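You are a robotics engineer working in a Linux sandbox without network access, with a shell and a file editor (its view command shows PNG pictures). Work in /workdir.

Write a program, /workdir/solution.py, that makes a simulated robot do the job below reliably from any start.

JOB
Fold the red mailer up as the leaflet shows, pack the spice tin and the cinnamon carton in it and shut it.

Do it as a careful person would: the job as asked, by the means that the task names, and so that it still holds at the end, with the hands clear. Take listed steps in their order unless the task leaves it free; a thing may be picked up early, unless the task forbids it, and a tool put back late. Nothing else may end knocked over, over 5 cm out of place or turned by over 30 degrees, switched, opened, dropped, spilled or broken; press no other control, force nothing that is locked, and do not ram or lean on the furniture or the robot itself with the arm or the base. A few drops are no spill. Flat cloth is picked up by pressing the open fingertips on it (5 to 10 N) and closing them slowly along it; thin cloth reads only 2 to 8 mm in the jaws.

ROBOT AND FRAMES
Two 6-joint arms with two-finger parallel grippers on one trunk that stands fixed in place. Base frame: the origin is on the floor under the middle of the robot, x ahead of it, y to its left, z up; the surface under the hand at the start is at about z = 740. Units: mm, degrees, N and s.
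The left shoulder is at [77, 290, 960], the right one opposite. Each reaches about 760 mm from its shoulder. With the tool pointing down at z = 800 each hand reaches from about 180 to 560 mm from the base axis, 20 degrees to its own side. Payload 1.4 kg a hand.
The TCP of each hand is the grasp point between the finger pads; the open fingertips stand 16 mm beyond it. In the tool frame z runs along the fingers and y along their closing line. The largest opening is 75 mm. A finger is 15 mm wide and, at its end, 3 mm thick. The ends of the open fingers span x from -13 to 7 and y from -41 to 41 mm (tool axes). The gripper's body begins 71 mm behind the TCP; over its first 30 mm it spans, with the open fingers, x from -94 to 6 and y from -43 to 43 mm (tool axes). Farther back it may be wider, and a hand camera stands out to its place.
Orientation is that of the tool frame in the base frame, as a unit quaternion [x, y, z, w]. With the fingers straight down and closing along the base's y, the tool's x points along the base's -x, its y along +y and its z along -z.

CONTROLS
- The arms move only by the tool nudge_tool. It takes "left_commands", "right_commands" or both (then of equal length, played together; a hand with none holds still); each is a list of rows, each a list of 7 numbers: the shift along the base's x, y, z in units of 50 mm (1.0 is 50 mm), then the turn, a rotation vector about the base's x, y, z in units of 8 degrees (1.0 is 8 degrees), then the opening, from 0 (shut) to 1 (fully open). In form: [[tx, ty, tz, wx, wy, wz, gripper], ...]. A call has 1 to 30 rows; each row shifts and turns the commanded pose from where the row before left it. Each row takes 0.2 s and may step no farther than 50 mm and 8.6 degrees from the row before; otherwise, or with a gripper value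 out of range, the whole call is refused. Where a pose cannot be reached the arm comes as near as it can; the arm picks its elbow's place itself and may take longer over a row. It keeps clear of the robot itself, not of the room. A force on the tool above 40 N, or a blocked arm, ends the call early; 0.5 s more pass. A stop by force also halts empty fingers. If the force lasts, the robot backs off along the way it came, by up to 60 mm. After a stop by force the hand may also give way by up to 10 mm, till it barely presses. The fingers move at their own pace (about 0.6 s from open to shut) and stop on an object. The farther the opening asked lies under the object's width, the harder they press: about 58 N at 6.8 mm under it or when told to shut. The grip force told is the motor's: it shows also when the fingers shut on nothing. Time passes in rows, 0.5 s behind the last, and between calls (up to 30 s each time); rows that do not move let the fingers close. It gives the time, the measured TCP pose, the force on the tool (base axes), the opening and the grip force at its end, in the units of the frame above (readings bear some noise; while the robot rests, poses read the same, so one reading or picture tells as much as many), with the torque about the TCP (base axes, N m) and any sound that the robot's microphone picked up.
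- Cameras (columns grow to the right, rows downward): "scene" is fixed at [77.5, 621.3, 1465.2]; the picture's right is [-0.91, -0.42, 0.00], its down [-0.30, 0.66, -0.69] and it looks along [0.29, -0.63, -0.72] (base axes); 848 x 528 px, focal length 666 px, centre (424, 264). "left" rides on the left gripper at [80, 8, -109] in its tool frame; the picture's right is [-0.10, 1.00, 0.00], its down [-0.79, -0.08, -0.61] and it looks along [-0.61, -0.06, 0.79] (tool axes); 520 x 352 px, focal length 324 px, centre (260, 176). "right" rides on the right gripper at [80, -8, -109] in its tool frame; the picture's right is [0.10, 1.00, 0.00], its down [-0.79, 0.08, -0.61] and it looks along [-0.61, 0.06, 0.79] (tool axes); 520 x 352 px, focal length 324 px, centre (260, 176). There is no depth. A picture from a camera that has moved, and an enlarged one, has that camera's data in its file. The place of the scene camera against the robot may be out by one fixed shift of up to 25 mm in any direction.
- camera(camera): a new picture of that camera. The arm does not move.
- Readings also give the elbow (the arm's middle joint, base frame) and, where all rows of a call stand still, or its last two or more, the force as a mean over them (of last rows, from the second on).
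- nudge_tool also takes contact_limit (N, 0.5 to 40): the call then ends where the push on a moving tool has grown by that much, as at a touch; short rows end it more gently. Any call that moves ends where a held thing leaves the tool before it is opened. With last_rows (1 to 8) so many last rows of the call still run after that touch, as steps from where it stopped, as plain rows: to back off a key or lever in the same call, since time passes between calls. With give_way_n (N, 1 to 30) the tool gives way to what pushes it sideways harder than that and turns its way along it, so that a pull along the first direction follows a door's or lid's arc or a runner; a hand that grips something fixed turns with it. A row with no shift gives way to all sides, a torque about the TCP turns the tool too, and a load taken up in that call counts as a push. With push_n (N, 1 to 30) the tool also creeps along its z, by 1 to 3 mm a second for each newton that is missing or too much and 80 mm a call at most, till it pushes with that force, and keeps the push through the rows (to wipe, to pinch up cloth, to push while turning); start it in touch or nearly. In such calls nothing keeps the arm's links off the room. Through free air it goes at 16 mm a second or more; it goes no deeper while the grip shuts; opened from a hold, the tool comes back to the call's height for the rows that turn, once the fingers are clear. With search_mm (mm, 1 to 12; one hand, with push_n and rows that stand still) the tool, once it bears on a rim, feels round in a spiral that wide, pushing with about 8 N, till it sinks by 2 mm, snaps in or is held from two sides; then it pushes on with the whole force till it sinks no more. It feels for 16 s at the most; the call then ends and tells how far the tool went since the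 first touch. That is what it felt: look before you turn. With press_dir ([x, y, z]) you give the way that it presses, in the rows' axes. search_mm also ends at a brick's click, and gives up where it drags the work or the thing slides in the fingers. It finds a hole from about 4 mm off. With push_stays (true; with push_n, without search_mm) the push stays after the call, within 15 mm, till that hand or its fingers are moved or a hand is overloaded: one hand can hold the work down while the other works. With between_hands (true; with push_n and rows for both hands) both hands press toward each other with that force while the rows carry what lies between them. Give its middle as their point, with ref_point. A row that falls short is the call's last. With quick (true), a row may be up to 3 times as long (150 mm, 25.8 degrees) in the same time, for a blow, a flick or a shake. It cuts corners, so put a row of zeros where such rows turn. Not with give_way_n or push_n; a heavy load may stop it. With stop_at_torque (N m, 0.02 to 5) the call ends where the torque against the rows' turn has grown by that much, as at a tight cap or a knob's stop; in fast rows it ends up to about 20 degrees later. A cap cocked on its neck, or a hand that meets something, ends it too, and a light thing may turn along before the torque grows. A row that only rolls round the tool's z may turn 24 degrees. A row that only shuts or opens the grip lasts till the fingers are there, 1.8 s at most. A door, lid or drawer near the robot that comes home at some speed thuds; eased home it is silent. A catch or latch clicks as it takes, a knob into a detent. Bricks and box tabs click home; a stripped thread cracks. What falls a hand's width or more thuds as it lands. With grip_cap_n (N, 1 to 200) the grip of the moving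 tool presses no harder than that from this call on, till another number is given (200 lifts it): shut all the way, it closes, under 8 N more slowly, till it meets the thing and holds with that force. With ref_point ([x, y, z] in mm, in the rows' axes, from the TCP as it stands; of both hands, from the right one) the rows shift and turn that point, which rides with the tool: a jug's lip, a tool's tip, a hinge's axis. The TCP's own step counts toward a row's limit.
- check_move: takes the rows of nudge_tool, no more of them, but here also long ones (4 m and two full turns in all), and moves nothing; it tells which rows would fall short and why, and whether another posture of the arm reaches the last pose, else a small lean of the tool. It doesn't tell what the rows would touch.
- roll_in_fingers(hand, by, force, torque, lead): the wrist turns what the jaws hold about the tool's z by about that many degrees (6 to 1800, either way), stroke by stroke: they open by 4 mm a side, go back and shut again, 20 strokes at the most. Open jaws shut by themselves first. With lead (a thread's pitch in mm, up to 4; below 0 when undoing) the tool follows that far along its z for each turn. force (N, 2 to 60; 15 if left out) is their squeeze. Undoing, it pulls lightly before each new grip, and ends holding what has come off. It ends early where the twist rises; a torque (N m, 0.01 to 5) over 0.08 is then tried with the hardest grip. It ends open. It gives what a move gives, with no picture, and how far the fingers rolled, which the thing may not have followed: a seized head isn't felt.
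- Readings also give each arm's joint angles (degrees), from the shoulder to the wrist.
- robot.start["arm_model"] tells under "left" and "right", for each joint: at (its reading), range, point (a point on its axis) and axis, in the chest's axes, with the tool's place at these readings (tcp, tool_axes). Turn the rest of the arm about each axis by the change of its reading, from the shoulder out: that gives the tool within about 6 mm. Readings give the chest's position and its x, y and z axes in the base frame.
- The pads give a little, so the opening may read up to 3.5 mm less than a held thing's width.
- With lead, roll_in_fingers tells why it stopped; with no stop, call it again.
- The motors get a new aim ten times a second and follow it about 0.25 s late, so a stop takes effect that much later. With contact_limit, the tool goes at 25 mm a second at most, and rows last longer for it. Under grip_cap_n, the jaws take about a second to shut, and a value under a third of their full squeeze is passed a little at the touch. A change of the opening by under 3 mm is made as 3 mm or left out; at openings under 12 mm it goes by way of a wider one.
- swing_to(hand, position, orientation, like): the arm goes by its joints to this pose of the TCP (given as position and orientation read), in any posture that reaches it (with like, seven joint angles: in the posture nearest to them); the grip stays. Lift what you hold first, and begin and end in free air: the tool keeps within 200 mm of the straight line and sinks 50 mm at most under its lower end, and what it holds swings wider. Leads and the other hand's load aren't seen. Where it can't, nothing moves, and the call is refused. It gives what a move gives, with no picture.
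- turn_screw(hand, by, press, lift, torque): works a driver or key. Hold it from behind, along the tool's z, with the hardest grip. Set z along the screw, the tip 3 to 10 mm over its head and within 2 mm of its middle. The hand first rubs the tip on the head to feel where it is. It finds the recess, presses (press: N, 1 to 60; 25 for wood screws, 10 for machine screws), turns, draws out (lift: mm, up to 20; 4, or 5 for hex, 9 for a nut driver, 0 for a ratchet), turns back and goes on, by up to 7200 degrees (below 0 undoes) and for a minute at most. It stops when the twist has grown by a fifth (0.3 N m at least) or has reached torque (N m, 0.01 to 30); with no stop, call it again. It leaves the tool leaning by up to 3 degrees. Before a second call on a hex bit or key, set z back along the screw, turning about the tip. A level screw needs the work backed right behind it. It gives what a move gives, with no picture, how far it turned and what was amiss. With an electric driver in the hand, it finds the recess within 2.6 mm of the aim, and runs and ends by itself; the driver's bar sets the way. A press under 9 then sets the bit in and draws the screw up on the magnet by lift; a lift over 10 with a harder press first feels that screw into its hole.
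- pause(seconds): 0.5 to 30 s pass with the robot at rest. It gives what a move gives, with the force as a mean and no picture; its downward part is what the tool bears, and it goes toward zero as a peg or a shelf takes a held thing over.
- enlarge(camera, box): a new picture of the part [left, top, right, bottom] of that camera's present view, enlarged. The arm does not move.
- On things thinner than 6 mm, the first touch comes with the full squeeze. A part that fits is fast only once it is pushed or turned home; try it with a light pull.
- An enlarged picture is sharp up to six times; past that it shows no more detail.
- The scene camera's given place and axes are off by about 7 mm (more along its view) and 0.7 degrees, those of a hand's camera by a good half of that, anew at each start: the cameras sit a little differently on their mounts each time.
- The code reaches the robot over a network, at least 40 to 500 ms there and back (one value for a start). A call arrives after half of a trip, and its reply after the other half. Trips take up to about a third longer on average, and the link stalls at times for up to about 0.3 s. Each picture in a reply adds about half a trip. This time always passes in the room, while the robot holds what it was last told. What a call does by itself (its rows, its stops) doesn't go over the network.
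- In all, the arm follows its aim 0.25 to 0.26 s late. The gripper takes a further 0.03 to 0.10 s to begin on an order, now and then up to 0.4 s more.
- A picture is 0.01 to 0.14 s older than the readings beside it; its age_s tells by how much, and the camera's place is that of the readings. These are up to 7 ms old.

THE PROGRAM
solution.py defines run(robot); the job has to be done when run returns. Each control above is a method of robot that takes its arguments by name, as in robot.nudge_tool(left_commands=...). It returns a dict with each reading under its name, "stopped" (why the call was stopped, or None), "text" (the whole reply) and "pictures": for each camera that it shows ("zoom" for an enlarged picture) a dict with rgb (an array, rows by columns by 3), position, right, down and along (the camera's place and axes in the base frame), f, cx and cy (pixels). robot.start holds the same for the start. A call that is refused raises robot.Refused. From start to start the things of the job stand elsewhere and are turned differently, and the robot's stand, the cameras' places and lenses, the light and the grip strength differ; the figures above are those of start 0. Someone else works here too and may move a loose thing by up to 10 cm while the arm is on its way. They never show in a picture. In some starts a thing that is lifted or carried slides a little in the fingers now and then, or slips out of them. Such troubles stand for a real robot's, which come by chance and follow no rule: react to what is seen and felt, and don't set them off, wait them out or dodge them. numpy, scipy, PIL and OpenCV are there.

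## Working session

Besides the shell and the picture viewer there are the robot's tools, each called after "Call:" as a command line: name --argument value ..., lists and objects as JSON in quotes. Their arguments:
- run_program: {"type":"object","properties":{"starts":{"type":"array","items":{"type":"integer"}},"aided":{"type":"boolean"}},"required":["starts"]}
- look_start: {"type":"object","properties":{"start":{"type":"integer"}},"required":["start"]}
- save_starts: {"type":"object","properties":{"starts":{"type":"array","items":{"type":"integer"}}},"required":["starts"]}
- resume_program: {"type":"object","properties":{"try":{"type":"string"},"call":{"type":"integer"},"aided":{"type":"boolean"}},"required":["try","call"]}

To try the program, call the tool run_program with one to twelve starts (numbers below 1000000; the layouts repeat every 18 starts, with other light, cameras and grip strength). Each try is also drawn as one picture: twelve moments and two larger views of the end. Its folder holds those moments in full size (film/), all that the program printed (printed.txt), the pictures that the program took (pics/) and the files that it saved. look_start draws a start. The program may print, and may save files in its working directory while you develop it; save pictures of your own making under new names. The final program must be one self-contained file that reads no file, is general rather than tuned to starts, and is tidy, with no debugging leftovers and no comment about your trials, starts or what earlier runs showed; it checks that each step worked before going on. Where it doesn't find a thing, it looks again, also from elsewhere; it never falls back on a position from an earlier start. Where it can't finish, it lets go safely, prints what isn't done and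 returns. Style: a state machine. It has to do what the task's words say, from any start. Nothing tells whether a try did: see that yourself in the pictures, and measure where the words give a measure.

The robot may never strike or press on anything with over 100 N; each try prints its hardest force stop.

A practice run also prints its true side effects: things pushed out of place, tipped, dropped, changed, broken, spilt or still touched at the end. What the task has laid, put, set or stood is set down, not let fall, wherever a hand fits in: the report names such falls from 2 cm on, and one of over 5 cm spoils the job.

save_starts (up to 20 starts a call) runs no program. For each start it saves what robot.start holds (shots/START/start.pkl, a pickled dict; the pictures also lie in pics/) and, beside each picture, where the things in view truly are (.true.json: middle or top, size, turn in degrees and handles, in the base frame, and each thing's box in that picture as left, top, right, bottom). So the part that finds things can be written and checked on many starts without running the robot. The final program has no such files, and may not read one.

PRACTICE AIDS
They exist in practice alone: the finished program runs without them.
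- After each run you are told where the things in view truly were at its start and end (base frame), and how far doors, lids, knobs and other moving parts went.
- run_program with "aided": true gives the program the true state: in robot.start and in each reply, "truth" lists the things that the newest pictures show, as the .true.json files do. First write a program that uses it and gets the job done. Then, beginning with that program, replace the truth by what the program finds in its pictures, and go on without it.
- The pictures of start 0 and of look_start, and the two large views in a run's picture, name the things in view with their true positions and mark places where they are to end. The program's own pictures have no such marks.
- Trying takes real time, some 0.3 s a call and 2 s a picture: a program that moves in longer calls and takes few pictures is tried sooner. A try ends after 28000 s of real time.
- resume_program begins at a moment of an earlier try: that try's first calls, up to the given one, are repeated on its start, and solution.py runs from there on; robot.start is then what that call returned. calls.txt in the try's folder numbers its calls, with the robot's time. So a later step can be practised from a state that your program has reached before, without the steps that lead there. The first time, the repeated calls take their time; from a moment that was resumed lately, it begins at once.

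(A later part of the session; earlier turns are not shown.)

```bash
cd /workdir; cat dev/tr.sh; dev/tr.sh 094_start129 0 30 200 | head -80; echo ......; dev/tr.sh 094_start129 205 232 200 | head -90
```

```text
#!/bin/bash
# tr.sh RUN [from-call] [to-call] [width]
cd /workdir; [ "$1" = last ] && r=$(ls -d runs/* | tail -1) || r=$(ls -d runs/$1 runs/$1* 2>/dev/null | head -1)
python3 - $r ${2:-0} ${3:-9999} ${4:-170} <<'P'
import sys,re
r,a,b,w=sys.argv[1],*map(int,sys.argv[2:]);n=0
for l in open(r+'/trace.txt'):
    m=re.match(r' *(\d+) +[\d.]+ (.*)',l)
    if m: n=int(m[1]);l=f'{n} {m[2]}'
    if not a<=n<=b or re.search(r' camera \w+ *(<.*)?$',l) or l.startswith('  File'): continue
    l=re.sub(r' +',' ',re.sub(r'\[ +','[',l.strip()));l=re.sub(r' [lr](fe|be|o|t|i)=(90|89|91)','',l).replace(' 741 ',' ').replace(' t0]',']');l=re.sub(r'<stops so far[^>]*> ?','',l)
    print(l[:w])
P
--- survey @0
1 overview l:[336 138 219] lag[2 2 0] F[-5 3 -3] w75 r:[339 -138 219] lag[-1 -2 0] F[-5 -3 -3] w75 [373 64 -2] carton[507 -249 750 164 0] tin[556 281 750 -125 0]
4 overview l:[-44 138 219] lag[2 2 0] F[-4 2 -1] w75 r:[-41 -138 219] lag[-1 -2 0] F[-4 -2 -2] w75 [373 64 -2]
fit l191 [379.9 61.8 -1.1]
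fit r136 [376.7 62.7 -3.3]
fit s208 [376.9 63.1 -2.8]
8 overview l:[-90 112 199] lag[0 0 0] F[5 -1 1] w75 r:[-78 -117 201] lag[0 -3 -2] F[-2 -2 -1] w75 [373 64 -2]
fit l230 [376.1 61.1 -2.7]
fit r203 [375. 60.3 -2.8]
--- clear_way @10
11 overview l:[-59 267 219] lag[-1 0 0] F[-2 -1 0] w75 r:[-25 -390 218] lag[-3 -2 1] F[-4 0 -1] w75 [373 64 -2]
sight cinna left None mis inf
sight cinna right [506.4 -258.4 164.5] mis 1.5 err [-0.6 -9.4]
sight cinna scene [501.7 -236.6 186.5] mis 20.0 err [-5.3 12.4]
15 close_look r:[73 -296 98] lag[2 1 2] F[-5 -2 -1] w75 [373 64 -2]
sight cinna right [507.6 -256.5 164.2] mis 1.0 err [0.6 -7.5]
17 close_look r:[78 -293 100] lag[-2 0 1] F[-5 -2 -1] w75 [373 64 -2]
sight cinna right [507.6 -256.5 164.2] mis 1.1 err [0.6 -7.5]
19 take r:[146 -310 12] lag[1 0 -1] F[-5 -1 0] w75 [373 64 -2]
20 take r:[150 -309 12] lag[-2 -1 -1] F[-1 0 1] w43 [373 64 -2] carton[507 -245 750 165 0]
21 take r:[146 -310 30] lag[2 -1 3] F[-1 1 -3] w43 [373 64 -2] carton[503 -246 767 165 1]
22 clear_way r:[151 -393 26] lag[0 -1 1] F[2 0 1] w43 [373 64 -2] carton[505 -329 764 165 0]
23 set_down r:[146 -394 11] lag[5 0 0] F[-2 0 5] w43 [373 64 -2] carton[501 -329 750 165 0]
24 set_down r:[130 -391 74] lag[4 1 5] F[-2 -1 -1] w63 [373 64 -2]
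25 close_look r:[73 -376 99] lag[-1 -1 2] F[5 0 -1] w75 [373 64 -2]
sight cinna right [501.8 -337.3 -15.2] mis 0.9 err [0.8 -8.3]
27 clear_way r:[-9 -332 173] lag[-1 0 1] F[1 0 -2] w75 [373 64 -2]
28 overview l:[-59 268 219] lag[-1 0 0] F[-1 0 -1] w75 r:[-27 -392 218] lag[-1 0 1] F[-3 0 -4] w75 [373 64 -2]
......
205 release_front l:[-60 59 106] lag[0 -1 0] F[0 2 -2] w40 [394 10 2]
206 take_lookouts l:[-2 214 160] lag[2 1 0] F[-6 2 -2] w0 r:[1 -215 158] lag[-1 0 2] F[0 -1 -1] w0 [394 10 2]
fit l96 [393.3 3.6 1.7] f=90 b=90 lw=2
fit r92 [392.7 3.6 1.5] f=90 b=90 lw=2
--- pack_tin @208
209 close_look l:[129 211 103] lag[2 1 -2] F[-5 1 0] w75 [394 10 2]
sight spice left [563.6 241.7 55.8] mis 1.3 err [3.6 -2.3]
211 put_in r:[-1 -214 159] lag[1 -1 1] F[-4 -1 -2] w75 [394 10 2]
fit r121 [393.8 3.4 0.7] f=90 b=90 lw=2
213 put_in r:[-3 -333 157] lag[3 -2 3] F[5 1 1] w75 [394 10 2] BW=89
214 take l:[199 224 62] lag[-26 12 -51] F[-1 3 14] w75 [395 11 760 2 t13] LLW=-3 lid=-1
!!! Could not pack the spice tin: a finger came down on the spice tin
--- pack_tin @214
215 let_go l:[201 223 64] lag[-2 2 -2] F[-1 1 0] w75 [397 7 5] LLW=2
216 let_go l:[175 209 175] lag[2 0 2] F[-8 3 -2] w75 [397 7 5]
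217 let_go r:[-8 -333 153] lag[4 0 3] F[3 1 1] w75 [397 7 5]
218 let_go r:[-6 -336 245] lag[2 -2 2] F[-2 0 -2] w75 [397 7 5]
219 overview l:[-55 137 219] lag[1 1 0] F[3 -2 1] w75 r:[-60 -143 216] lag[2 0 3] F[-5 -4 -3] w75 [397 7 5]
fit r160 [398.2 1. 4.7] f=90 b=90 lw=2
fit l166 [398.6 1.5 4.6] f=90 b=90 lw=2
fit s119 [398.7 1.1 4.6] f=90 b=90 lw=2
223 take_lookouts l:[-2 214 159] lag[2 1 1] F[4 -2 0] w0 r:[-3 -214 155] lag[3 -1 5] F[2 1 1] w0 [397 7 5]
trued right [-2.6 0.8 -3.8] [-0.1 0.2 -0.1]
fit l98 [396.1 -0.1 4.8] f=90 b=90 lw=2
fit r91 [395.5 0.3 4.6] f=90 b=90 lw=2
--- pack_tin @225
226 close_look l:[139 169 102] lag[2 0 -2] F[-8 4 -1] w75 [451 12 800 3 t84] lid=2 TF=1
sight spice left [562.8 240.5 55.6] mis 1.3 err [2.8 -3.5]
228 put_in r:[0 -216 159] lag[0 1 1] F[1 2 -1] w75 [451 12 800 3 t84]
fit r0 [395.5 0.3 4.6] f=90 b=90 lw=2
fit r0 [453.5 58.3 6.6] f=90 b=90 lw=2
!!! Could not pack the spice tin: the mailer is not where it should be
--- pack_tin @229
230 let_go l:[138 168 103] lag[1 1 0] F[-3 1 -1] w75 [451 12 800 3 t84]
231 let_go l:[131 162 152] lag[3 1 5] F[0 0 -2] w75 [451 12 800 3 t84]
232 let_go r:[0 -216 159] lag[0 0 0] F[2 1 -1] w75 [451 12 800 3 t84]
```

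```bash
cd /workdir; cat dev/build.py; ls dev; cat dev/mk2.sh; sed -n 1,200p dev/harness.py
```

```text
"""build.py [extra.py ...] [--resume RUN CALL] [--begin STATE] [--stop a,b] [--final]"""
import sys,glob,pickle,base64,zlib
a=sys.argv[1:]
def opt(n,k):
    if n not in a: return None
    i=a.index(n);v=a[i+1:i+1+k];del a[i:i+1+k];return v
res,beg,stop,final=opt('--resume',2),opt('--begin',1),opt('--stop',1),opt('--final',0)
src=''.join(open(f).read() for f in sorted(glob.glob('src/*.py')))
if final is None:
    R=None
    if res:
        run=sorted(glob.glob('runs/%s*'%res[0]))[-1];R=base64.b64encode(zlib.compress(pickle.load(open(run+'/snaps.pkl','rb'))[int(res[1])])).decode();print(run)
    src+='\nRESUME=%r\nBEGIN=%r\nSTOP=%r\n'%(R,beg and beg[0],stop[0].split(',') if stop else [])+open('dev/harness.py').read()+''.join('\n'+open('dev/'+f).read() for f in a)
compile(src,'solution.py','exec');open('solution.py','w').write(src)
a1.py
a10.py
a11.py
a2.py
a3.py
a4.py
a5.py
a6.py
a7.py
a8.py
a9.py
build.py
bw.py
cl.py
e1.py
e2.py
e3.py
e4.py
e5.py
e6.py
ea.py
fs.py
ft.py
geo0.py
hand.py
harness.py
ld.py
lib0.py
lp.py
mk.py
mk2.sh
mock.py
model.py
mont.py
pnp.pkl
pnp.py
pr.py
r1.py
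rect.py
sv.py
t1.py
tk.sh
tr.sh
w.py
ws.py
x1.py
x10.py
x11.py
x12.py
x13.py
x14.py
x2.py
x3.py
x4.py
x5.py
x6.py
x7.py
x8.py
x9.py
x91.py
#!/bin/bash
# parallel mock on all (or given) starts
cd /workdir; S=(${@:-$(seq 0 17)}); h=$(( (${#S[@]}+1)/2 ))
OMP_NUM_THREADS=1 MOCKDIR=/tmp/mock python3 dev/mock.py ${S[@]:0:$h} > /tmp/m1.txt 2>&1 &
OMP_NUM_THREADS=1 MOCKDIR=/tmp/mock2 python3 dev/mock.py ${S[@]:$h} > /tmp/m2.txt 2>&1; wait
cat /tmp/m1.txt /tmp/m2.txt | python3 -c "
import sys,re,collections
d=collections.OrderedDict();ok=[]
for l in sys.stdin:
    l=l.rstrip()
    m=re.match(r'start (\d+) (\d+)s',l)
    if m: ok.append(m[1]+':'+m[2]+'s');continue
    m=re.match(r'(\D+?) (\d+:-?\d+@.*)',l)
    if m: d.setdefault(m[1],[]).extend(m[2].split())
    elif not re.match(r'\d+s \d+ calls',l): print(l)
print(*ok)
for k,v in d.items(): print(k,*sorted(v,key=lambda x:float(x.split(':')[1].split('@')[0]))[:5],'(%d)'%len(v))
"
import pickle,base64,zlib,traceback
np.set_printoptions(precision=1,suppress=True,linewidth=200)
class Dev:
    """wraps the robot: counts calls, keeps truth, writes trace"""
    def __init__(s,robot):
        s.robot=robot;s.start=robot.start;s.Refused=robot.Refused;s.n=0;s.truth={};s.t=open('trace.txt','w');s.snaps={};s.job=None;s.note(robot.start);s.pics=[]
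    def note(s,r):
        for t in r.get('truth',[]): s.truth[t['name'].replace('red mailer ','')]=t
    def angles(s):
        if 'red mailer' not in s.truth: return ''
        ab=lambda n:''.join(w[0] for w in n.split()).upper() if ' ' in n else n
        m=s.truth['red mailer']
        return f"[{m['centre'][0]:.0f} {m['centre'][1]:.0f} {m['centre'][2]:.0f} {m['yaw']+90:.0f} t{m['tilt']}] "+s.changed()
    def changed(s):
        ab=lambda n:''.join(w[0] for w in n.split()).upper() if ' ' in n else n
        out=[];old=s.__dict__.setdefault('shown',{})
        for n,t in sorted(s.truth.items()):
            if 'now' in t and abs(t['now']-old.get(n,0))>1.4: out.append(f"{ab(n)}={t['now']:.0f}");old[n]=t['now']
            if n in('spice tin','cinnamon carton'):
                c=np.r_[t['centre'],t['yaw'],t['tilt']]
                if abs(c-old.get(n,0)).max()>1.5:
                    m=s.truth['red mailer'];q=(c[:3]-(*m['centre'][:2],740))@rot(Z,m['yaw']+90);old[n]=c
                    out.append(f"{n.split()[1]}{c.astype(int)}"+(f"in{q.round().astype(int)}" if abs(q[:2]).max()<120 else ''))
        return ' '.join(out)
    def log(s,t):
        p=s.__dict__.pop('pending',None)
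        if p:
            g=s.job.rig;Bi=inv(g.belief.box)
            for h in HANDS: p=p.replace('{LAG'+h+'}','lag%s'%np.round(g.lag(h)@Bi[:3,:3].T).astype(int))
            s.t.write(p+'\n')
        if t and '{LAG' in t: s.pending=t
        elif t: s.t.write(t+'\n')
        s.t.flush()
    def __getattr__(s,name):
        def f(**kw):
            s.log('');r=getattr(s.robot,name)(**kw);s.n+=1;s.note(r);g=s.job.rig;old=g.reading;g.reading={**old,**r};t=f"{s.n:3d} {r.get('time_s',0):5.1f} {caller() if name=='nudge_tool' else name} "
            Bi=inv(g.belief.box)
            for h in HANDS:
                if h+'_commands' in kw: t+=f"{h[0]}:{np.round(apply(Bi@g.tool(h),TIP)).astype(int)} {'{LAG'+h+'}'} F{np.round(r[h+'_wrist_force']@Bi[:3,:3].T).astype(int)} w{r[h+'_gripper_width']:.0f} "+(f"T{np.round(100*np.array(r[h+'_ft_torque'])@Bi[:3,:3].T).astype(int)} " if caller()=='settle' else '')
            if 'camera' in kw: t+=kw['camera']+' '
            for k,v in r.items():
                if (v is not None) and not(k.startswith(('left_','right_','chest','left joints','right joints')) or k in('time_s','text','pictures','truth','arm_model','taken')): t+=f"<{k[:200 if 'lean' in k else 22]}:{str(v)[:75] if 'reach' not in k else str(v)[:30]+'..'+str(v)[str(v).find('short by'):][:150]}> "
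            for w in('click','thud','crack','sound','hear'):
                if w in r.get('text','') and w not in t: i=r['text'].index(w);t+=f"<TEXT {r['text'][max(0,i-30):i+40]!r}> "
            s.log(t+(s.angles() if 'camera' not in kw else ''));g.reading=old
            return r
        return f
    def snap(s,state):
        j=s.job;g=j.rig
        d=dict(job={k:v for k,v in j.__dict__.items() if k not in('rig','step','load')},belief=g.belief.__dict__,aim=g.aim,row=g.row,sense=g.sense,clicks=g.clicks,reading={k:v for k,v in g.reading.items() if k not in('pictures','truth','text')},truth=s.truth,n=s.n,state=state)
        s.snaps[s.n]=pickle.dumps(d);pickle.dump(s.snaps,open('snaps.pkl','wb'));s.log(f'--- {state} @{s.n}')
import sys
def caller():
    f=sys._getframe(2)
    while f.f_code.co_name in('call','send','run','braced','try_run','carry'): f=f.f_back
    return f.f_code.co_name
_fit=Belief.fit
def fit_dbg(self,view,guess=None):
    DEV.log('')
    r=_fit(self,view,guess);im=np.ascontiguousarray(view.rgb[...,::-1].astype(np.uint8))
    for sl in folded_slabs(self.box,self.angles): cv2.polylines(im,[np.round((np.clip(view.pixel(sl[1]),-2000,2000)-.5)*8).astype(np.int32)],1,(0,255,255),1,cv2.LINE_AA,3)
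    cv2.imwrite(f'fit_{DEV.n:03d}_{view.camera}.jpg',im)
    DEV.log(f"    fit {view.camera[0]}{r} {self.place} "+' '.join(f"{''.join(w[0] for w in n.split())}={a:.0f}" for n,a in self.angles.items() if abs(a)>1.5))
    return r
Belief.fit=fit_dbg
def shot(cam='scene',P=(0,0,40),half=170):
    g=DEV.job.rig
    if cam!='scene': return DEV.camera(camera=cam)
    v=View.__new__(View);v.__dict__.update(DEV.job.scene_view);P=apply(g.belief.box,P);u=v.pixel(P);w=half*v.f/((P-v.pose[:3,3])@v.pose[:3,2])
    DEV.enlarge(camera='scene',box=[int(x) for x in(max(0,u[0]-w*1.6),max(0,u[1]-w),min(848,u[0]+w*1.6),min(528,u[1]+w))])
_true_up=Rig.true_up
def true_up_dbg(self,hand):
    DEV.log('');a=self.aim[hand];_true_up(self,hand)
    if a is not self.aim[hand]: DEV.log(f"    trued {hand} {(self.aim[hand]-a)[:3,3]} {turn_between(a,self.aim[hand])}")
Rig.true_up=true_up_dbg
class Halt(Exception): pass
_sight=Ware.sight
def sight_dbg(self,view,inside=False):
    r=_sight(self,view,inside);DEV.log('');t=DEV.truth.get(self.name)
    DEV.log(f"    sight {self.name[:5]} {view.camera} {r[0]} mis {r[1]:.1f}"+(f" err {r[0][:2]-t['centre'][:2]}" if t and r[0] is not None else ''))
    return r
Ware.sight=sight_dbg
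_print=print
def print(*a): DEV.log('!!! '+' '.join(map(str,a)));_print(f'@{DEV.n}',*[str(x)[:150] for x in a])
def run(robot):
    global DEV
    DEV=Dev(robot)
    if RESUME:
        d=pickle.loads(zlib.decompress(base64.b64decode(RESUME)));job=Job.__new__(Job)
        job.__dict__.update(slides=Counter(),snags=0,snagged=False,holder=None,load=None,last_seen={},set_in=set(),visits=dict.fromkeys(STEPS,0),near_edge=d['job'].get('table_edge',200),far_edge=600,creased=True);d['job'].pop('bench',None);job.__dict__.update(d['job']);job.visits=Counter(job.visits);old='snags' not in d['job']
        g=job.rig=Rig.__new__(Rig);g.robot=DEV;g.reading=d['reading'];g.aim,g.row,g.sense=d['aim'],d['row'],d['sense'];g.clicks=d.get('clicks',0);g.belief=Belief.__new__(Belief);g.belief.__dict__.update(d['belief'])
        DEV.truth=d['truth'];DEV.n=d['n'];job.state=BEGIN or d['state'];job.visits[job.state]=max(job.visits[job.state]-old,0)
    else:
        job=Job(DEV);v=job.rig.view('scene');v.rgb=v.smooth=v.card=None;job.scene_view=v.__dict__
    DEV.job=job
    step=job.step
    def traced():
        DEV.snap(job.state)
        if job.state in STOP or job.visits[job.state]>=MAXV+2*job.state.startswith(('pack','prise','centre')) or job.snags>8: raise Halt
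        return step()
    job.step=traced
    try: job.work()
    except Halt: pass
    except Exception: DEV.log(traceback.format_exc());_print(traceback.format_exc().strip().splitlines()[-1][:160], "in", [f.name for f in traceback.extract_tb(sys.exc_info()[2])][3:])
    DEV.log('--- end');again={k:v for k,v in job.visits.items() if v>1+(k in('pack_tin','pack_carton','centre','pack_tight','lay_blank','press_lid'))+(k=='pack_tin')}
    if again: _print('again',again)
MAXV=6
```

```bash
cd /workdir; dev/tr.sh 094_start129 28 45 200; ls runs/094_start129/film | head -20; ls runs/094_start129/pics | awk -F_ '$1>=205 && $1<=232' | grep png
```

```text
28 overview l:[-59 268 219] lag[-1 0 0] F[-1 0 -1] w75 r:[-27 -392 218] lag[-1 0 1] F[-3 0 -4] w75 [373 64 -2]
sight spice left [558.8 277. 54.6] mis 2.0 err [2.8 -4. ]
sight spice right None mis inf
sight spice scene [556.3 279.8 55. ] mis 2.1 err [0.3 -1.2]
32 close_look l:[132 163 102] lag[1 0 -1] F[-8 2 0] w75 [373 64 -2]
sight spice left [561. 279.3 54.7] mis 1.0 err [5. -1.7]
34 clear_way l:[-38 209 173] lag[2 0 1] F[-2 1 0] w75 [373 64 -2]
--- lay_blank @34
35 hover l:[-11 131 149] lag[1 -1 1] F[-1 0 -1] w75 r:[-10 -130 151] lag[0 0 -1] F[-5 -3 -1] w75 [373 64 -2]
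36 drag l:[-1 128 4] lag[1 -1 0] F[0 0 12] w0 r:[189 -110 2] lag[1 2 2] F[-4 -1 13] w0 [373 64 -2]
37 drag l:[-28 126 4] lag[-12 -1 0] F[6 2 8] w0 r:[162 -109 3] lag[-12 -1 -1] F[5 1 6] w0 [352 62 -2]
38 drag l:[-40 128 94] lag[0 -3 0] F[3 0 -1] w0 r:[152 -111 92] lag[-3 1 1] F[0 -2 -1] w0 [349 62 742 -3]
39 overview l:[-14 80 218] lag[-1 -1 1] F[-2 1 -1] w75 r:[-2 -200 218] lag[1 0 1] F[1 0 0] w75 [349 62 742 -3]
fit l166 [351.8 58.6 -3. ]
fit r134 [351.5 57.5 -3.1]
fit s215 [351. 57.9 -3. ]
--- lay_blank @42
--- prise_wing @42
43 hover l:[-11 131 148] lag[1 -1 2] F[3 -1 2] w75 r:[-10 -131 151] lag[0 1 -1] F[1 0 0] w75 [349 62 742 -3]
44 prise l:[193 112 63] lag[0 0 1] F[3 -1 2] w75 [349 62 742 -3]
fit l55 [352.4 58.1 -2.9]
00_0s.png
01_39s.png
02_81s.png
03_150s.png
04_242s.png
05_386s.png
06_538s.png
07_559s.png
08_585s.png
09_606s.png
10_627s.png
11_650s.png
218_left.png
```

```bash
cd /workdir; for s in 142 154 148 143; do echo == $s; cat runs/094_start$s/printed.txt | head; done; grep -n '!!!' runs/094_start142/trace.txt runs/094_start154/trace.txt runs/094_start148/trace.txt
```

```text
== 142
@218 Could not pack the spice tin: a finger came down on the spice tin
@383 The mailer is folded, packed and shut.
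again {'centre': 3, 'pack_tin': 4, 'pack_tight': 3}
== 154
@226 Could not pack the spice tin: a finger came down on the spice tin
@402 The mailer is folded, packed and shut.
again {'lay_blank': 3, 'pack_tin': 4}
== 148
@316 Could not pack the spice tin: the spice tin is nowhere to be seen
@480 The mailer is folded, packed and shut.
again {'pack_tin': 5}
== 143
@354 The mailer is folded, packed and shut.
again {'centre': 3, 'crease_back': 2}
runs/094_start142/trace.txt:282:!!! Could not pack the spice tin: a finger came down on the spice tin
runs/094_start142/trace.txt:500:!!! The mailer is folded, packed and shut.
runs/094_start154/trace.txt:293:!!! Could not pack the spice tin: a finger came down on the spice tin
runs/094_start154/trace.txt:526:!!! The mailer is folded, packed and shut.
runs/094_start148/trace.txt:438:!!! Could not pack the spice tin: the spice tin is nowhere to be seen
runs/094_start148/trace.txt:657:!!! The mailer is folded, packed and shut.
```

```bash
cd /workdir; dev/tr.sh 094_start142 210 235 200; echo; dev/tr.sh 094_start154 219 240 200; echo; dev/tr.sh 094_start148 225 335 160 | head -120; grep -n "spice\|tin\[" runs/094_start129/trace.txt | head -20
```

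```text
210 take_lookouts l:[0 215 158] lag[0 0 2] F[-5 2 -2] w0 r:[-2 -217 159] lag[2 2 1] F[-2 0 -2] w0 [401 6 1]
fit r87 [396.1 5.2 0.9] f=90 b=90 lw=3
fit l89 [395.5 5.6 1.2] f=90 b=89 lw=3
--- pack_tin @212
213 close_look l:[91 475 101] lag[-1 0 -1] F[-1 0 0] w75 [401 6 1]
sight spice left [423.5 536.8 131.9] mis 1.1 err [-6.5 7.8]
215 put_in r:[0 -216 161] lag[0 1 -1] F[-3 -1 0] w75 [401 6 1]
fit r124 [395.1 6.4 1.1] f=90 b=89 lw=3
217 put_in r:[-2 -335 159] lag[2 0 1] F[6 0 1] w75 [401 6 1]
218 take l:[41 529 19] lag[-2 1 -8] F[-1 -2 6] w74 [401 6 1] tin[440 594 750 -56 0]
!!! Could not pack the spice tin: a finger came down on the spice tin
--- pack_tin @218
219 let_go l:[41 529 20] lag[0 0 -1] F[1 -1 2] w75 [401 6 1]
220 let_go l:[51 516 173] lag[1 0 5] F[-1 0 -2] w75 [401 6 1]
221 let_go r:[-5 -336 159] lag[2 0 0] F[1 1 0] w75 [401 6 1]
222 let_go r:[-4 -340 249] lag[2 0 0] F[-6 0 -3] w75 [401 6 1]
223 overview l:[-54 136 219] lag[-1 -1 0] F[-5 2 -2] w75 r:[-62 -146 218] lag[2 1 1] F[-2 -1 0] w75 [401 6 1]
fit l153 [398.4 3.8 1. ] f=90 b=89 lw=3
fit r150 [399. 4.4 1.2] f=90 b=89 lw=3
fit s170 [399.3 4.3 1.1] f=90 b=89 lw=3
227 take_lookouts l:[-1 216 159] lag[1 -1 1] F[6 -3 1] w0 r:[-1 -215 160] lag[1 0 0] F[3 2 0] w0 [401 6 1]
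fit r93 [396.7 5.1 0.9] f=90 b=89 lw=3
fit l96 [396.2 4.9 1.2] f=90 b=89 lw=3
--- pack_tin @229
230 close_look l:[87 475 101] lag[-1 0 -1] F[-8 -3 0] w75 [401 6 1]
sight spice left [433.8 602.3 123.8] mis 1.1 err [-6.2 8.3]
232 close_look l:[56 514 98] lag[0 -1 3] F[5 3 0] w75 [401 6 1]
sight spice left [435.9 603. 123.5] mis 0.9 err [-4.1 9. ]
234 put_in r:[-2 -216 159] lag[2 1 1] F[3 1 0] w74 [401 6 1]
fit r119 [395.7 5.8 1.3] f=90 b=89 lw=3

fit l90 [399.5 7.2 0.5] f=90 b=90 rw=2
fit r83 [400.4 7.1 0.6] f=90 b=90 rw=2
--- pack_tin @220
221 close_look l:[-143 334 107] lag[-2 -1 2] F[2 0 1] w75 [395 4 -1]
sight spice left [314. 341.8 1.6] mis 1.3 err [0. 5.8]
223 put_in r:[2 -215 162] lag[-2 0 -2] F[-2 -1 0] w75 [395 4 -1]
fit r122 [401.6 6.4 0.5] f=90 b=90 rw=2
225 put_in r:[-1 -334 162] lag[1 -1 -2] F[4 0 1] w75 [395 4 -1]
226 take l:[-85 336 17] lag[1 0 -6] F[-3 1 12] w75 [395 4 -1] tin[361 311 750 0 0]
!!! Could not pack the spice tin: a finger came down on the spice tin
--- pack_tin @226
227 let_go l:[-85 336 17] lag[0 0 0] F[-1 0 6] w75 [395 4 -1]
228 let_go l:[-93 336 174] lag[-2 0 2] F[0 0 -2] w75 [395 4 -1]
229 let_go r:[-2 -334 164] lag[1 0 -2] F[3 0 0] w75 [395 4 -1]
230 let_go r:[-3 -339 252] lag[2 0 0] F[-4 1 -3] w75 [395 4 -1]
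231 overview l:[-60 134 218] lag[-2 0 1] F[-4 2 -1] w75 r:[-66 -147 221] lag[1 1 -2] F[2 0 2] w75 [395 4 -1]
fit l165 [402.1 8.3 0.4] f=90 b=90 rw=2
fit r168 [401.9 7.2 0.5] f=90 b=90 rw=2
fit s181 [401.9 7.7 0.6] f=90 b=90 rw=2
235 take_lookouts l:[0 215 157] lag[0 0 3] F[3 -1 0] w0 r:[0 -216 162] lag[0 1 -2] F[5 2 -1] w0 [395 4 -1]
fit l88 [400.1 6.9 0.6] f=90 b=90 rw=2
fit r93 [400.5 6.8 0.6] f=90 b=90 rw=2
--- pack_tin @237
238 close_look l:[-145 335 108] lag[-2 0 0] F[3 1 1] w75 [395 4 -1]
sight spice left [361.8 318.9 1.9] mis 1.4 err [0.8 7.9]
240 close_look l:[-109 351 100] lag[-1 0 1] F[-2 -1 -1] w75 [395 4 -1]

225 take_lookouts l:[3 213 160] lag[-3 2 0] F[-4 1 0] w75 r:[-7 -216 152] lag[7 1 8] F[5 2 0] w75 [373 13 -4]
226 close_look l:[8 99 161] lag[-18 -47 -16] F[-2 16 3] w75 [381 -26 742 -11] tin[379 -43 753 79 0]in[1 -17 13]
trued left [16.8 34.6 13.2] [3.6 -3.6 7.7]
228 close_look l:[-12 177 148] lag[12 38 12] F[1 -1 -2] w75 [380 -27 -1] lid=2 tin[381 -45 753 89 0]in[1 -18 13]
fit l0 [380.8 34.1 -5. ] f=90 b=90
sight spice left [377. -53.6 78.1] mis 1.6 err [-4. -8.6]
229 overview l:[-84 252 210] lag[5 38 9] F[3 0 1] w75 r:[-27 -365 211] lag[5 -3 8] F[0 0 -1] w75 [380 -27 -1]
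trued left [-7.9 -29.5 -7.5] [-2.6 -4.8 -5.9]
trued right [-4.3 2.1 -6.7] [1.3 -0.2 0.4]
sight spice left [397.3 -35.2 135.2] mis 7.1 err [16.3 9.8]
sight spice right [398.4 -50.3 213.5] mis 10.0 err [17.4 -5.3]
sight spice scene [423.7 -68.2 95.3] mis 16.5 err [42.7 -23.2]
233 take_lookouts l:[-7 208 155] lag[7 7 5] F[1 0 1] w75 r:[-2 -217 158] lag[2 2 2] F[-1 -1 0] w75 [380 -27 -1]
234 close_look r:[-10 -53 146] lag[0 1 -1] F[2 3 1] w75 [380 -27 -1]
236 close_look r:[-1 -216 162] lag[1 1 -2] F[5 2 0] w75 [380 -27 -1]
fit r0 [380.8 34.1 -5. ] f=90 b=90
sight spice right [388.7 -7.5 86.2] mis 13.1 err [7.7 37.5]
237 take_lookouts l:[-7 208 154] lag[7 7 6] F[0 0 1] w75 r:[-1 -217 161] lag[1 2 -1] F[3 2 0] w75 [380 -27 -1]
238 close_look r:[-11 -52 146] lag[1 0 -1] F[-4 -7 -2] w75 [380 -27 -1]
240 close_look r:[1 -216 156] lag[-1 1 4] F[2 2 1] w75 [380 -27 -1]
fit r0 [380.8 34.1 -5. ] f=90 b=90
sight spice right [389.1 -5.5 86.1] mis 13.9 err [8.1 39.5]
241 take_lookouts l:[-7 208 154] lag[7 7 6] F[1 0 2] w75 r:[1 -217 156] lag[-1 2 4] F[3 2 0] w75 [380 -27 -1]
242 close_look r:[-11 -52 145] lag[1 0 0] F[2 1 1] w75 [380 -27 -1]
244 close_look r:[0 -214 159] lag[0 -1 1] F[4 3 1] w75 [380 -27 -1]
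fit r0 [380.8 34.1 -5. ] f=90 b=90
sight spice right [388.7 -6.7 85.9] mis 13.5 err [7.7 38.3]
245 take_lookouts l:[-7 208 154] lag[7 7 6] F[0 0 1] w75 r:[0 -215 159] lag[0 0 1] F[3 3 0] w75 [380 -27 -1]
246 close_look r:[-11 -52 145] lag[1 0 0] F[-5 -8 -1] w75 [380 -27 -1]
248 close_look r:[0 -213 159] lag[0 -2 1] F[3 4 1] w75 [380 -27 -1]
fit r0 [380.8 34.1 -5. ] f=90 b=90
sight spice right [389.4 -5.4 86. ] mis 13.8 err [8.4 39.6]
249 take_lookouts l:[-7 208 154] lag[7 7 6] F[-1 0 1] w75 r:[0 -214 159] lag[0 -1 1] F[2 2 1] w75 [380 -27 -1]
250 close_look r:[-12 -51 147] lag[2 -1 -2] F[-5 -7 -2] w75 [380 -27 -1]
252 close_look r:[0 -216 158] lag[0 1 2] F[4 4 1] w75 [380 -27 -1]
fit r0 [380.8 34.1 -5. ] f=90 b=90
sight spice right [389. -4.9 85.7] mis 14.1 err [8. 40.1]
253 take_lookouts l:[-7 208 153] lag[7 7 7] F[-1 0 1] w75 r:[0 -217 158] lag[0 2 2] F[3 2 1] w75 [380 -27 -1]
254 close_look r:[-13 -52 143] lag[3 0 2] F[-5 -6 -1] w75 [380 -27 -1]
256 close_look r:[-2 -217 159] lag[2 2 1] F[-1 1 -2] w75 [380 -27 -1]
fit r0 [380.8 34.1 -5. ] f=90 b=90
sight spice right [389. -5.9 85.4] mis 13.7 err [8. 39.1]
257 take_lookouts l:[-7 208 153] lag[7 7 7] F[0 1 1] w75 r:[-2 -217 159] lag[2 2 1] F[2 2 0] w75 [380 -27 -1]
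258 close_look r:[-11 -56 147] lag[1 4 -2] F[-5 -7 -3] w75 [380 -27 -1]
260 close_look r:[0 -216 159] lag[0 1 1] F[0 2 -1] w75 [380 -27 -1]
fit r0 [380.8 34.1 -5. ] f=90 b=90
sight spice right [388.4 -9.4 86.1] mis 12.6 err [7.4 35.6]
261 take_lookouts l:[-7 208 153] lag[7 7 7] F[0 0 0] w75 r:[0 -217 159] lag[0 2 1] F[3 1 0] w75 [380 -27 -1]
262 close_look r:[-11 -51 145] lag[1 -1 0] F[-1 0 0] w75 [380 -27 -1]
264 close_look r:[2 -215 157] lag[-2 0 3] F[5 4 1] w75 [380 -27 -1]
fit r0 [380.8 34.1 -5. ] f=90 b=90
sight spice right [388.9 -4.3 85.9] mis 14.1 err [7.9 40.7]
265 take_lookouts l:[-7 207 153] lag[7 8 7] F[-2 0 1] w75 r:[1 -216 156] lag[-1 1 4] F[3 3 0] w75 [380 -27 -1]
266 close_look r:[-11 -51 147] lag[1 -1 -2] F[-4 -6 -1] w75 [380 -27 -1]
268 close_look r:[1 -216 160] lag[-1 1 0] F[4 4 0] w75 [380 -27 -1]
fit r0 [380.8 34.1 -5. ] f=90 b=90
sight spice right [389.2 -5.6 86.3] mis 14.0 err [8.2 39.4]
269 overview l:[-63 152 213] lag[6 8 6] F[1 0 0] w75 r:[-22 -236 217] lag[1 0 2] F[3 2 1] w75 [380 -27 -1]
trued left [-5.7 -5.7 -4.7] [-0.1 -0.6 -1.2]
sight spice left None mis inf
sight spice right None mis inf
sight spice scene None mis inf
273 overview l:[-105 108 218] lag[2 0 1] F[-2 2 -1] w75 r:[-76 -191 218] lag[0 -1 1] F[2 2 1] w75 [380 -27 -1]
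sight spice left [372.2 -56. 121.9] mis 9.1 err [-8.8 -11. ]
sight spice right [387.2 -46.9 89.3] mis 0.6 err [6.2 -1.9]
sight spice scene None mis inf
277 take_lookouts l:[-3 213 156] lag[3 2 4] F[0 -1 1] w75 r:[-1 -214 159] lag[1 -1 1] F[-1 -1 2] w75 [380 -27 -1]
278 close_look r:[-11 -52 147] lag[1 0 -2] F[-4 -7 -1] w75 [380 -27 -1]
280 close_look r:[2 -215 159] lag[-2 0 1] F[4 3 1] w75 [380 -27 -1]
fit r0 [380.8 34.1 -5. ] f=90 b=90
sight spice right [389.6 -6.4 85.9] mis 13.7 err [8.6 38.6]
281 take_lookouts l:[-2 213 156] lag[2 2 4] F[-2 0 1] w75 r:[2 -215 159] lag[-2 0 1] F[3 3 -1] w75 [380 -27 -1]
282 close_look r:[-9 -53 144] lag[-1 1 1] F[-4 -7 -2] w75 [380 -27 -1]
284 close_look r:[-1 -217 159] lag[1 2 1] F[4 3 0] w75 [380 -27 -1]
fit r0 [380.8 34.1 -5. ] f=90 b=90
sight spice right [388.1 -6.5 86.3] mis 13.4 err [7.1 38.5]
285 take_lookouts l:[-3 213 156] lag[3 2 4] F[-1 1 1] w75 r:[-1 -218 159] lag[1 3 1] F[2 2 1] w75 [380 -27 -1]
286 close_look r:[-12 -51 145] lag[2 -1 0] F[-5 -7 -2] w75 [380 -27 -1]
288 close_look r:[0 -216 160] lag[0 1 0] F[5 4 0] w75 [380 -27 -1]
fit r0 [380.8 34.1 -5. ] f=90 b=90
sight spice right [388.6 -5. 85.5] mis 14.1 err [7.6 40. ]
289 take_lookouts l:[-3 213 156] lag[3 2 4] F[-1 0 0] w75 r:[-1 -217 160] lag[1 2 0] F[2 1 -1] w75 [380 -27 -1]
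290 close_look r:[-11 -53 145] lag[1 1 0] F[-4 -7 -1] w75 [380 -27 -1]
292 close_look r:[-1 -214 159] lag[1 -1 1] F[4 3 0] w75 [380 -27 -1]
fit r0 [380.8 34.1 -5. ] f=90 b=90
sight spice right [388.7 -6.6 86.1] mis 13.5 err [7.7 38.4]
293 take_lookouts l:[-3 213 155] lag[3 2 5] F[0 -1 0] w75 r:[-1 -214 159] lag[1 -1 1] F[3 1 1] w75 [380 -27 -1]
294 close_look r:[-13 -49 146] lag[3 -3 -1] F[-5 -7 -1] w75 [380 -27 -1]
296 close_look r:[1 -215 161] lag[-1 0 -1] F[0 1 0] w75 [380 -27 -1]
fit r0 [380.8 34.1 -5. ] f=90 b=90
sight spice right [389.3 -2.7 85.4] mis 14.9 err [8.3 42.3]
297 take_lookouts l:[-3 213 155] lag[3 2 5] F[-2 -1 0] w75 r:[1 -215 161] lag[-1 0 -1] F[1 1 0] w75 [380 -27 -1]
298 close_look r:[-10 -51 146] lag[0 -1 -1] F[-6 -7 -2] w75 [380 -27 -1]
300 close_look r:[1 -214 158] lag[-1 -1 2] F[3 3 1] w75 [380 -27 -1]
fit r0 [380.8 34.1 -5. ] f=90 b=90
sight spice right [388.5 -4.3 85.8] mis 14.3 err [7.5 40.7]
301 overview l:[-116 358 218] lag[2 1 1] F[-3 -2 -2] w75 r:[-44 -438 218] lag[0 -3 1] F[-1 0 -2] w75 [380 -27 -1]
sight spice left None mis inf
sight spice right None mis inf
sight spice scene [389.2 -56.5 88. ] mis 0.6 err [8.2 -11.5]
305 take_lookouts l:[-1 213 160] lag[1 2 0] F[-3 0 0] w75 r:[-1 -212 158] lag[1 -3 2] F[-4 -3 -2] w75 [380 -27 -1]
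306 close_look r:[-12 -48 145] lag[2 -4 0] F[1 2 1] w75 [380 -27 -1]
trued right [-1.2 3.5 -0.1] [0.1 0.2 0.5]
308 close_look r:[1 -217 159] lag[-1 2 1] F[4 2 1] w75 [380 -27 -1]
fit r0 [380.8 34.1 -5. ] f=90 b=90
sight spice right [389.1 -2.1 85.7] mis 14.9 err [8.1 42.9]
309 take_lookouts l:[-1 213 160] lag[1 2 0] F[-2 1 0] w75 r:[1 -218 159] lag[-1 3 1] F[3 1 1] w75 [380 -27 -1]
310 close_look r:[-10 -54 144] lag[0 2 1] F[-6 -8 -2] w75 [380 -27 -1]
312 close_look r:[1 -219 158] lag[-1 4 2] F[-2 -1 -2] w75 [380 -27 -1]
fit r0 [380.8 34.1 -5. ] f=90 b=90
sight spice right [388.7 -8.7 85.9] mis 12.8 err [7.7 36.3]
313 take_lookouts l:[-1 213 160] lag[1 2 0] F[-1 1 0] w75 r:[1 -219 158] lag[-1 4 2] F[1 1 0] w75 [380 -27 -1]
314 close_look r:[-7 -53 146] lag[-3 1 -1] F[-5 -6 -2] w75 [380 -27 -1]
316 close_look r:[4 -217 159] lag[-4 2 1] F[5 4 1] w75 [380 -27 -1]
fit r0 [380.8 34.1 -5. ] f=90 b=90
sight spice right [388.6 -7.4 86. ] mis 13.3 err [7.6 37.6]
!!! Could not pack the spice tin: the spice tin is nowhere to be seen
--- pack_tin @316
317 let_go l:[0 211 160] lag[0 2 0] F[-2 1 0] w75 [380 -27 -1]
318 let_go l:[-2 215 251] lag[1 2 -1] F[-4 0 -3] w75 [380 -27 -1]
2:  1   2.6 overview l:[336 138 219] lag[2 2 0] F[-5  3 -3] w75 r:[ 339 -138  219] lag[-1 -2  0] F[-5 -3 -3] w75 [373 64 741 -2 t0] carton[ 507 -249  750  164    0] tin[ 556  281  750 -125    0]
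45:    sight spice left [558.8 277.   54.6] mis 2.0 err [ 2.8 -4. ]
46:    sight spice right None mis inf
47:    sight spice scene [556.3 279.8  55. ] mis 2.1 err [ 0.3 -1.2]
50:    sight spice left [561.  279.3  54.7] mis 1.0 err [ 5.  -1.7]
88: 62 115.5 raise_back l:[200  93  43] lag[ -8 -13  -6] F[5 6 1] w75 [350 64 741 -3 t0] LLW=27 tin[ 559  245  754 -123    8]
89: 63 117.8 raise_back l:[171  74  81] lag[ -3 -12  16] F[ 6  3 -3] w75 [350 64 741 -3 t0] BW=15 LLW=39 lid=7 tin[ 560  244  750 -123    0]
275:    sight spice left [563.6 241.7  55.8] mis 1.3 err [ 3.6 -2.3]
281:!!! Could not pack the spice tin: a finger came down on the spice tin
303:    sight spice left [562.8 240.5  55.6] mis 1.3 err [ 2.8 -3.5]
308:!!! Could not pack the spice tin: the mailer is not where it should be
344:!!! Could not pack the spice tin: the mailer is nowhere to be seen
378:!!! Could not pack the spice tin: the mailer is nowhere to be seen
412:!!! Could not pack the spice tin: the mailer is nowhere to be seen
446:!!! Could not pack the spice tin: the mailer is nowhere to be seen
480:!!! Could not pack the spice tin: the mailer is nowhere to be seen
514:!!! Could not pack the spice tin: the mailer is nowhere to be seen
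548:!!! Could not pack the spice tin: the mailer is nowhere to be seen
550:!!! Stopped: . Not done: pack the spice tin, pack the cinnamon carton, leave a gap for the tuck flap, fold the tuck flap, fold the lid's right wing, fold the lid's left wing, lower the lid, tuck the flap in, press the lid shutException ignored on flushing sys.stdout:
BrokenPipeError: [Errno 32] Broken pipe
```

```bash
cd /workdir; dev/tr.sh 094_start148 203 229 200; echo; dev/tr.sh 094_start148 316 350 170
```

```text
203 close_look l:[137 314 103] lag[2 1 -2] F[-9 -1 0] w75 [385 11 2]
sight spice left [592.8 322.3 176.2] mis 1.2 err [8.8 1.3]
205 put_in r:[1 -213 159] lag[-1 -2 1] F[-4 0 0] w75 [385 11 2]
fit r148 [389.3 8.2 0.8] f=90 b=89
207 put_in r:[-1 -334 158] lag[1 -1 2] F[6 1 0] w75 [385 11 2]
208 take l:[207 312 15] lag[1 -1 -4] F[-4 0 1] w75 [385 11 2]
209 take l:[209 312 13] lag[-1 0 -2] F[0 0 1] w52 [385 11 2] tin[584 324 750 177 0]
210 take l:[203 311 27] lag[5 0 6] F[1 1 -2] w52 [385 11 2] tin[578 323 764 177 1]
211 put_in l:[-25 253 34] lag[5 -3 1] F[1 -1 -1] w52 [385 11 2] tin[355 267 771 92 2]
212 put_in l:[-5 5 103] lag[4 -1 0] F[-4 4 0] w52 [385 11 2] tin[380 19 839 91 9]in[-5 8 99]
213 put_in l:[-4 6 32] lag[5 -2 1] F[-1 1 1] w52 [385 11 2] tin[381 21 767 92 9]in[-4 10 27]
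214 set_down l:[-4 7 21] lag[5 -3 -3] F[0 1 7] w52 [385 11 2] tin[382 22 757 91 9]in[-3 11 17]
215 set_down l:[-12 30 82] lag[3 0 1] F[3 -3 -1] w57 [377 12 3] BW=89 tin[377 23 753 93 0]in[1 11 13]
216 put_in l:[-4 217 162] lag[4 -2 -2] F[1 -1 -2] w57 [377 12 3]
--- pack_tin @216
217 take_lookouts l:[-4 217 163] lag[4 -2 -3] F[2 -1 -1] w75 r:[-2 -213 158] lag[2 -2 2] F[-2 -2 0] w75 [377 12 3]
218 close_look l:[-15 55 146] lag[5 -3 -1] F[-5 5 -2] w75 [383 -63 -9] LWT=90 tin[386 -51 753 79 0]in[1 12 13]
trued left [-3.9 2.4 0.8] [0.4 0.1 0.1]
220 close_look l:[2 212 158] lag[-2 3 2] F[3 -2 0] w75 [383 -63 -9]
fit l0 [389.3 8.2 0.8] f=90 b=89
sight spice left [392.2 -57.1 79.8] mis 2.0 err [6.2 -6.1]
221 take_lookouts l:[2 212 158] lag[-2 3 2] F[2 0 0] w75 r:[-2 -212 159] lag[2 -3 1] F[-3 -1 -1] w75 [383 -63 -9]
222 close_look r:[-4 -52 153] lag[-6 0 -8] F[-5 -5 1] w75 [375 36 -5] lid=7 tin[377 43 753 83 0]in[1 7 13] TF=1
trued right [4.6 0. 6.7] [0.1 -1. -0.5]
224 close_look r:[-5 -215 153] lag[5 0 7] F[4 1 0] w75 [373 13 -4] tin[373 -5 753 86 0]in[1 -18 13]
fit r65 [380.8 34.1 -5. ] f=90 b=90
sight spice right [380.8 43.7 83.2] mis 1.5 err [7.8 48.7]
225 take_lookouts l:[3 213 160] lag[-3 2 0] F[-4 1 0] w75 r:[-7 -216 152] lag[7 1 8] F[5 2 0] w75 [373 13 -4]
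226 close_look l:[8 99 161] lag[-18 -47 -16] F[-2 16 3] w75 [381 -26 742 -11] tin[379 -43 753 79 0]in[1 -17 13]
trued left [16.8 34.6 13.2] [3.6 -3.6 7.7]
228 close_look l:[-12 177 148] lag[12 38 12] F[1 -1 -2] w75 [380 -27 -1] lid=2 tin[381 -45 753 89 0]in[1 -18 13]
fit l0 [380.8 34.1 -5. ] f=90 b=90
sight spice left [377. -53.6 78.1] mis 1.6 err [-4. -8.6]
229 overview l:[-84 252 210] lag[5 38 9] F[3 0 1] w75 r:[-27 -365 211] lag[5 -3 8] F[0 0 -1] w75 [380 -27 -1]

316 close_look r:[4 -217 159] lag[-4 2 1] F[5 4 1] w75 [380 -27 -1]
fit r0 [380.8 34.1 -5. ] f=90 b=90
sight spice right [388.6 -7.4 86. ] mis 13.3 err [7.6 37.6]
!!! Could not pack the spice tin: the spice tin is nowhere to be seen
--- pack_tin @316
317 let_go l:[0 211 160] lag[0 2 0] F[-2 1 0] w75 [380 -27 -1]
318 let_go l:[-2 215 251] lag[1 2 -1] F[-4 0 -3] w75 [380 -27 -1]
319 let_go r:[5 -219 158] lag[-1 2 0] F[2 2 0] w75 [380 -27 -1]
320 let_go r:[6 -223 248] lag[-2 1 1] F[-4 -3 -3] w75 [380 -27 -1]
321 overview l:[-54 101 217] lag[2 1 2] F[3 -1 2] w75 r:[-28 -179 216] lag[0 1 3] F[1 1 1] w75 [380 -27 -1]
fit r195 [385.8 -31.9 -1.7] f=90 b=90
fit l125 [385.3 -30.5 -1.5] f=90 b=90
fit s190 [385.5 -30.3 -1.4] f=90 b=90
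325 take_lookouts l:[-1 212 159] lag[1 3 1] F[3 -2 0] w0 r:[1 -217 159] lag[-1 2 1] F[3 1 1] w0 [380 -27 -1]
fit r76 [383.5 -29.4 -1.7] f=90 b=90
fit l93 [382.9 -30.3 -1.3] f=90 b=90
--- pack_tin @327
328 take_lookouts l:[-2 212 157] lag[2 3 3] F[6 -2 1] w75 r:[2 -217 159] lag[-2 2 1] F[5 2 1] w74 [380 -27 -1]
329 hold_front r:[-61 -61 24] lag[2 3 2] F[-1 0 1] w2 [377 -27 742 -1] tin[376 -45 753 88 0]in[-1 -18 13]
330 hold_front r:[-61 -61 23] lag[2 3 3] F[-2 -2 5] w2 [377 -27 -1]
331 hold_front r:[-59 -63 23] lag[0 5 3] F[-2 -3 1] w2 [382 1 742 0] FW=90 tin[381 -17 753 89 0]in[-1 -18 13]
332 hold_front r:[-59 -64 22] lag[0 6 4] F[0 -2 17] w2 [382 1 0]
333 release_front r:[-57 -61 106] lag[-2 3 0] F[2 1 -2] w40 [382 1 0]
334 take_lookouts l:[-1 212 158] lag[1 3 2] F[2 0 1] w0 r:[2 -217 160] lag[-2 2 0] F[-4 -2 -2] w0 [382 1 0]
fit l91 [385.3 -3.5 -0.1] f=90 b=90
fit r82 [384.4 -2.4 -0.5] f=91 b=90
337 take_lookouts l:[-2 213 158] lag[2 2 2] F[-1 1 -1] w74 r:[1 -218 159] lag[-1 3 1] F[4 2 0] w74 [382 1 0]
338 close_look r:[-9 -55 145] lag[-1 3 0] F[-4 -5 -1] w74 [385 37 7] tin[389 17 753 96 0]in[2 -20 13]
340 close_look r:[2 -217 159] lag[-2 2 1] F[1 1 -1] w74 [385 37 7]
fit r0 [384.4 -2.4 -0.5] f=91 b=90
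sight spice right [393. 17.6 97.1] mis 1.6 err [4. 0.6]
341 slide r:[-25 20 24] lag[-7 0 -1] F[1 -1 6] w0 [385 37 7] tin[367 20 753 96 0]in[-20 -15 13]
342 slide r:[0 -218 156] lag[0 3 4] F[3 2 0] w0 [385 37 7] tin[361 17 753 96 0]in[-26 -17 13]
--- pack_tin @342
343 take_lookouts l:[-1 213 158] lag[1 2 2] F[0 1 -1] w74 r:[1 -219 157] lag[-1 4 3] F[1 1 0] w75 [385 37 7]
344 close_look r:[-6 -52 147] lag[-4 0 -2] F[-3 -4 -1] w75 [385 37 7]
trued right [3.2 0. 1.9] [0. -0.1 0.1]
346 close_look r:[0 -217 158] lag[0 2 2] F[6 2 1] w75 [385 37 7]
fit r0 [384.4 -2.4 -0.5] f=91 b=90
sight spice right [363.6 18.9 96.8] mis 1.2 err [2.6 1.9]
347 slide r:[3 21 12] lag[-1 0 0] F[-1 -3 1] w0 [380 38 6] tin[351 19 753 96 0]in[-31 -16 13]
348 slide r:[-2 -219 157] lag[2 4 3] F[-2 0 -1] w0 [379 37 6] lid=0 tin[349 18 753 96 0]in[-32 -16 13]
--- pack_tin @348
349 take_lookouts l:[-1 212 158] lag[1 3 2] F[-2 1 -1] w74 r:[-3 -220 158] lag[3 5 2] F[-1 0 -1] w75 [379 37 6]
350 close_look r:[-13 -54 145] lag[3 2 0] F[-5 -5 -1] w75 [379 37 6]
```

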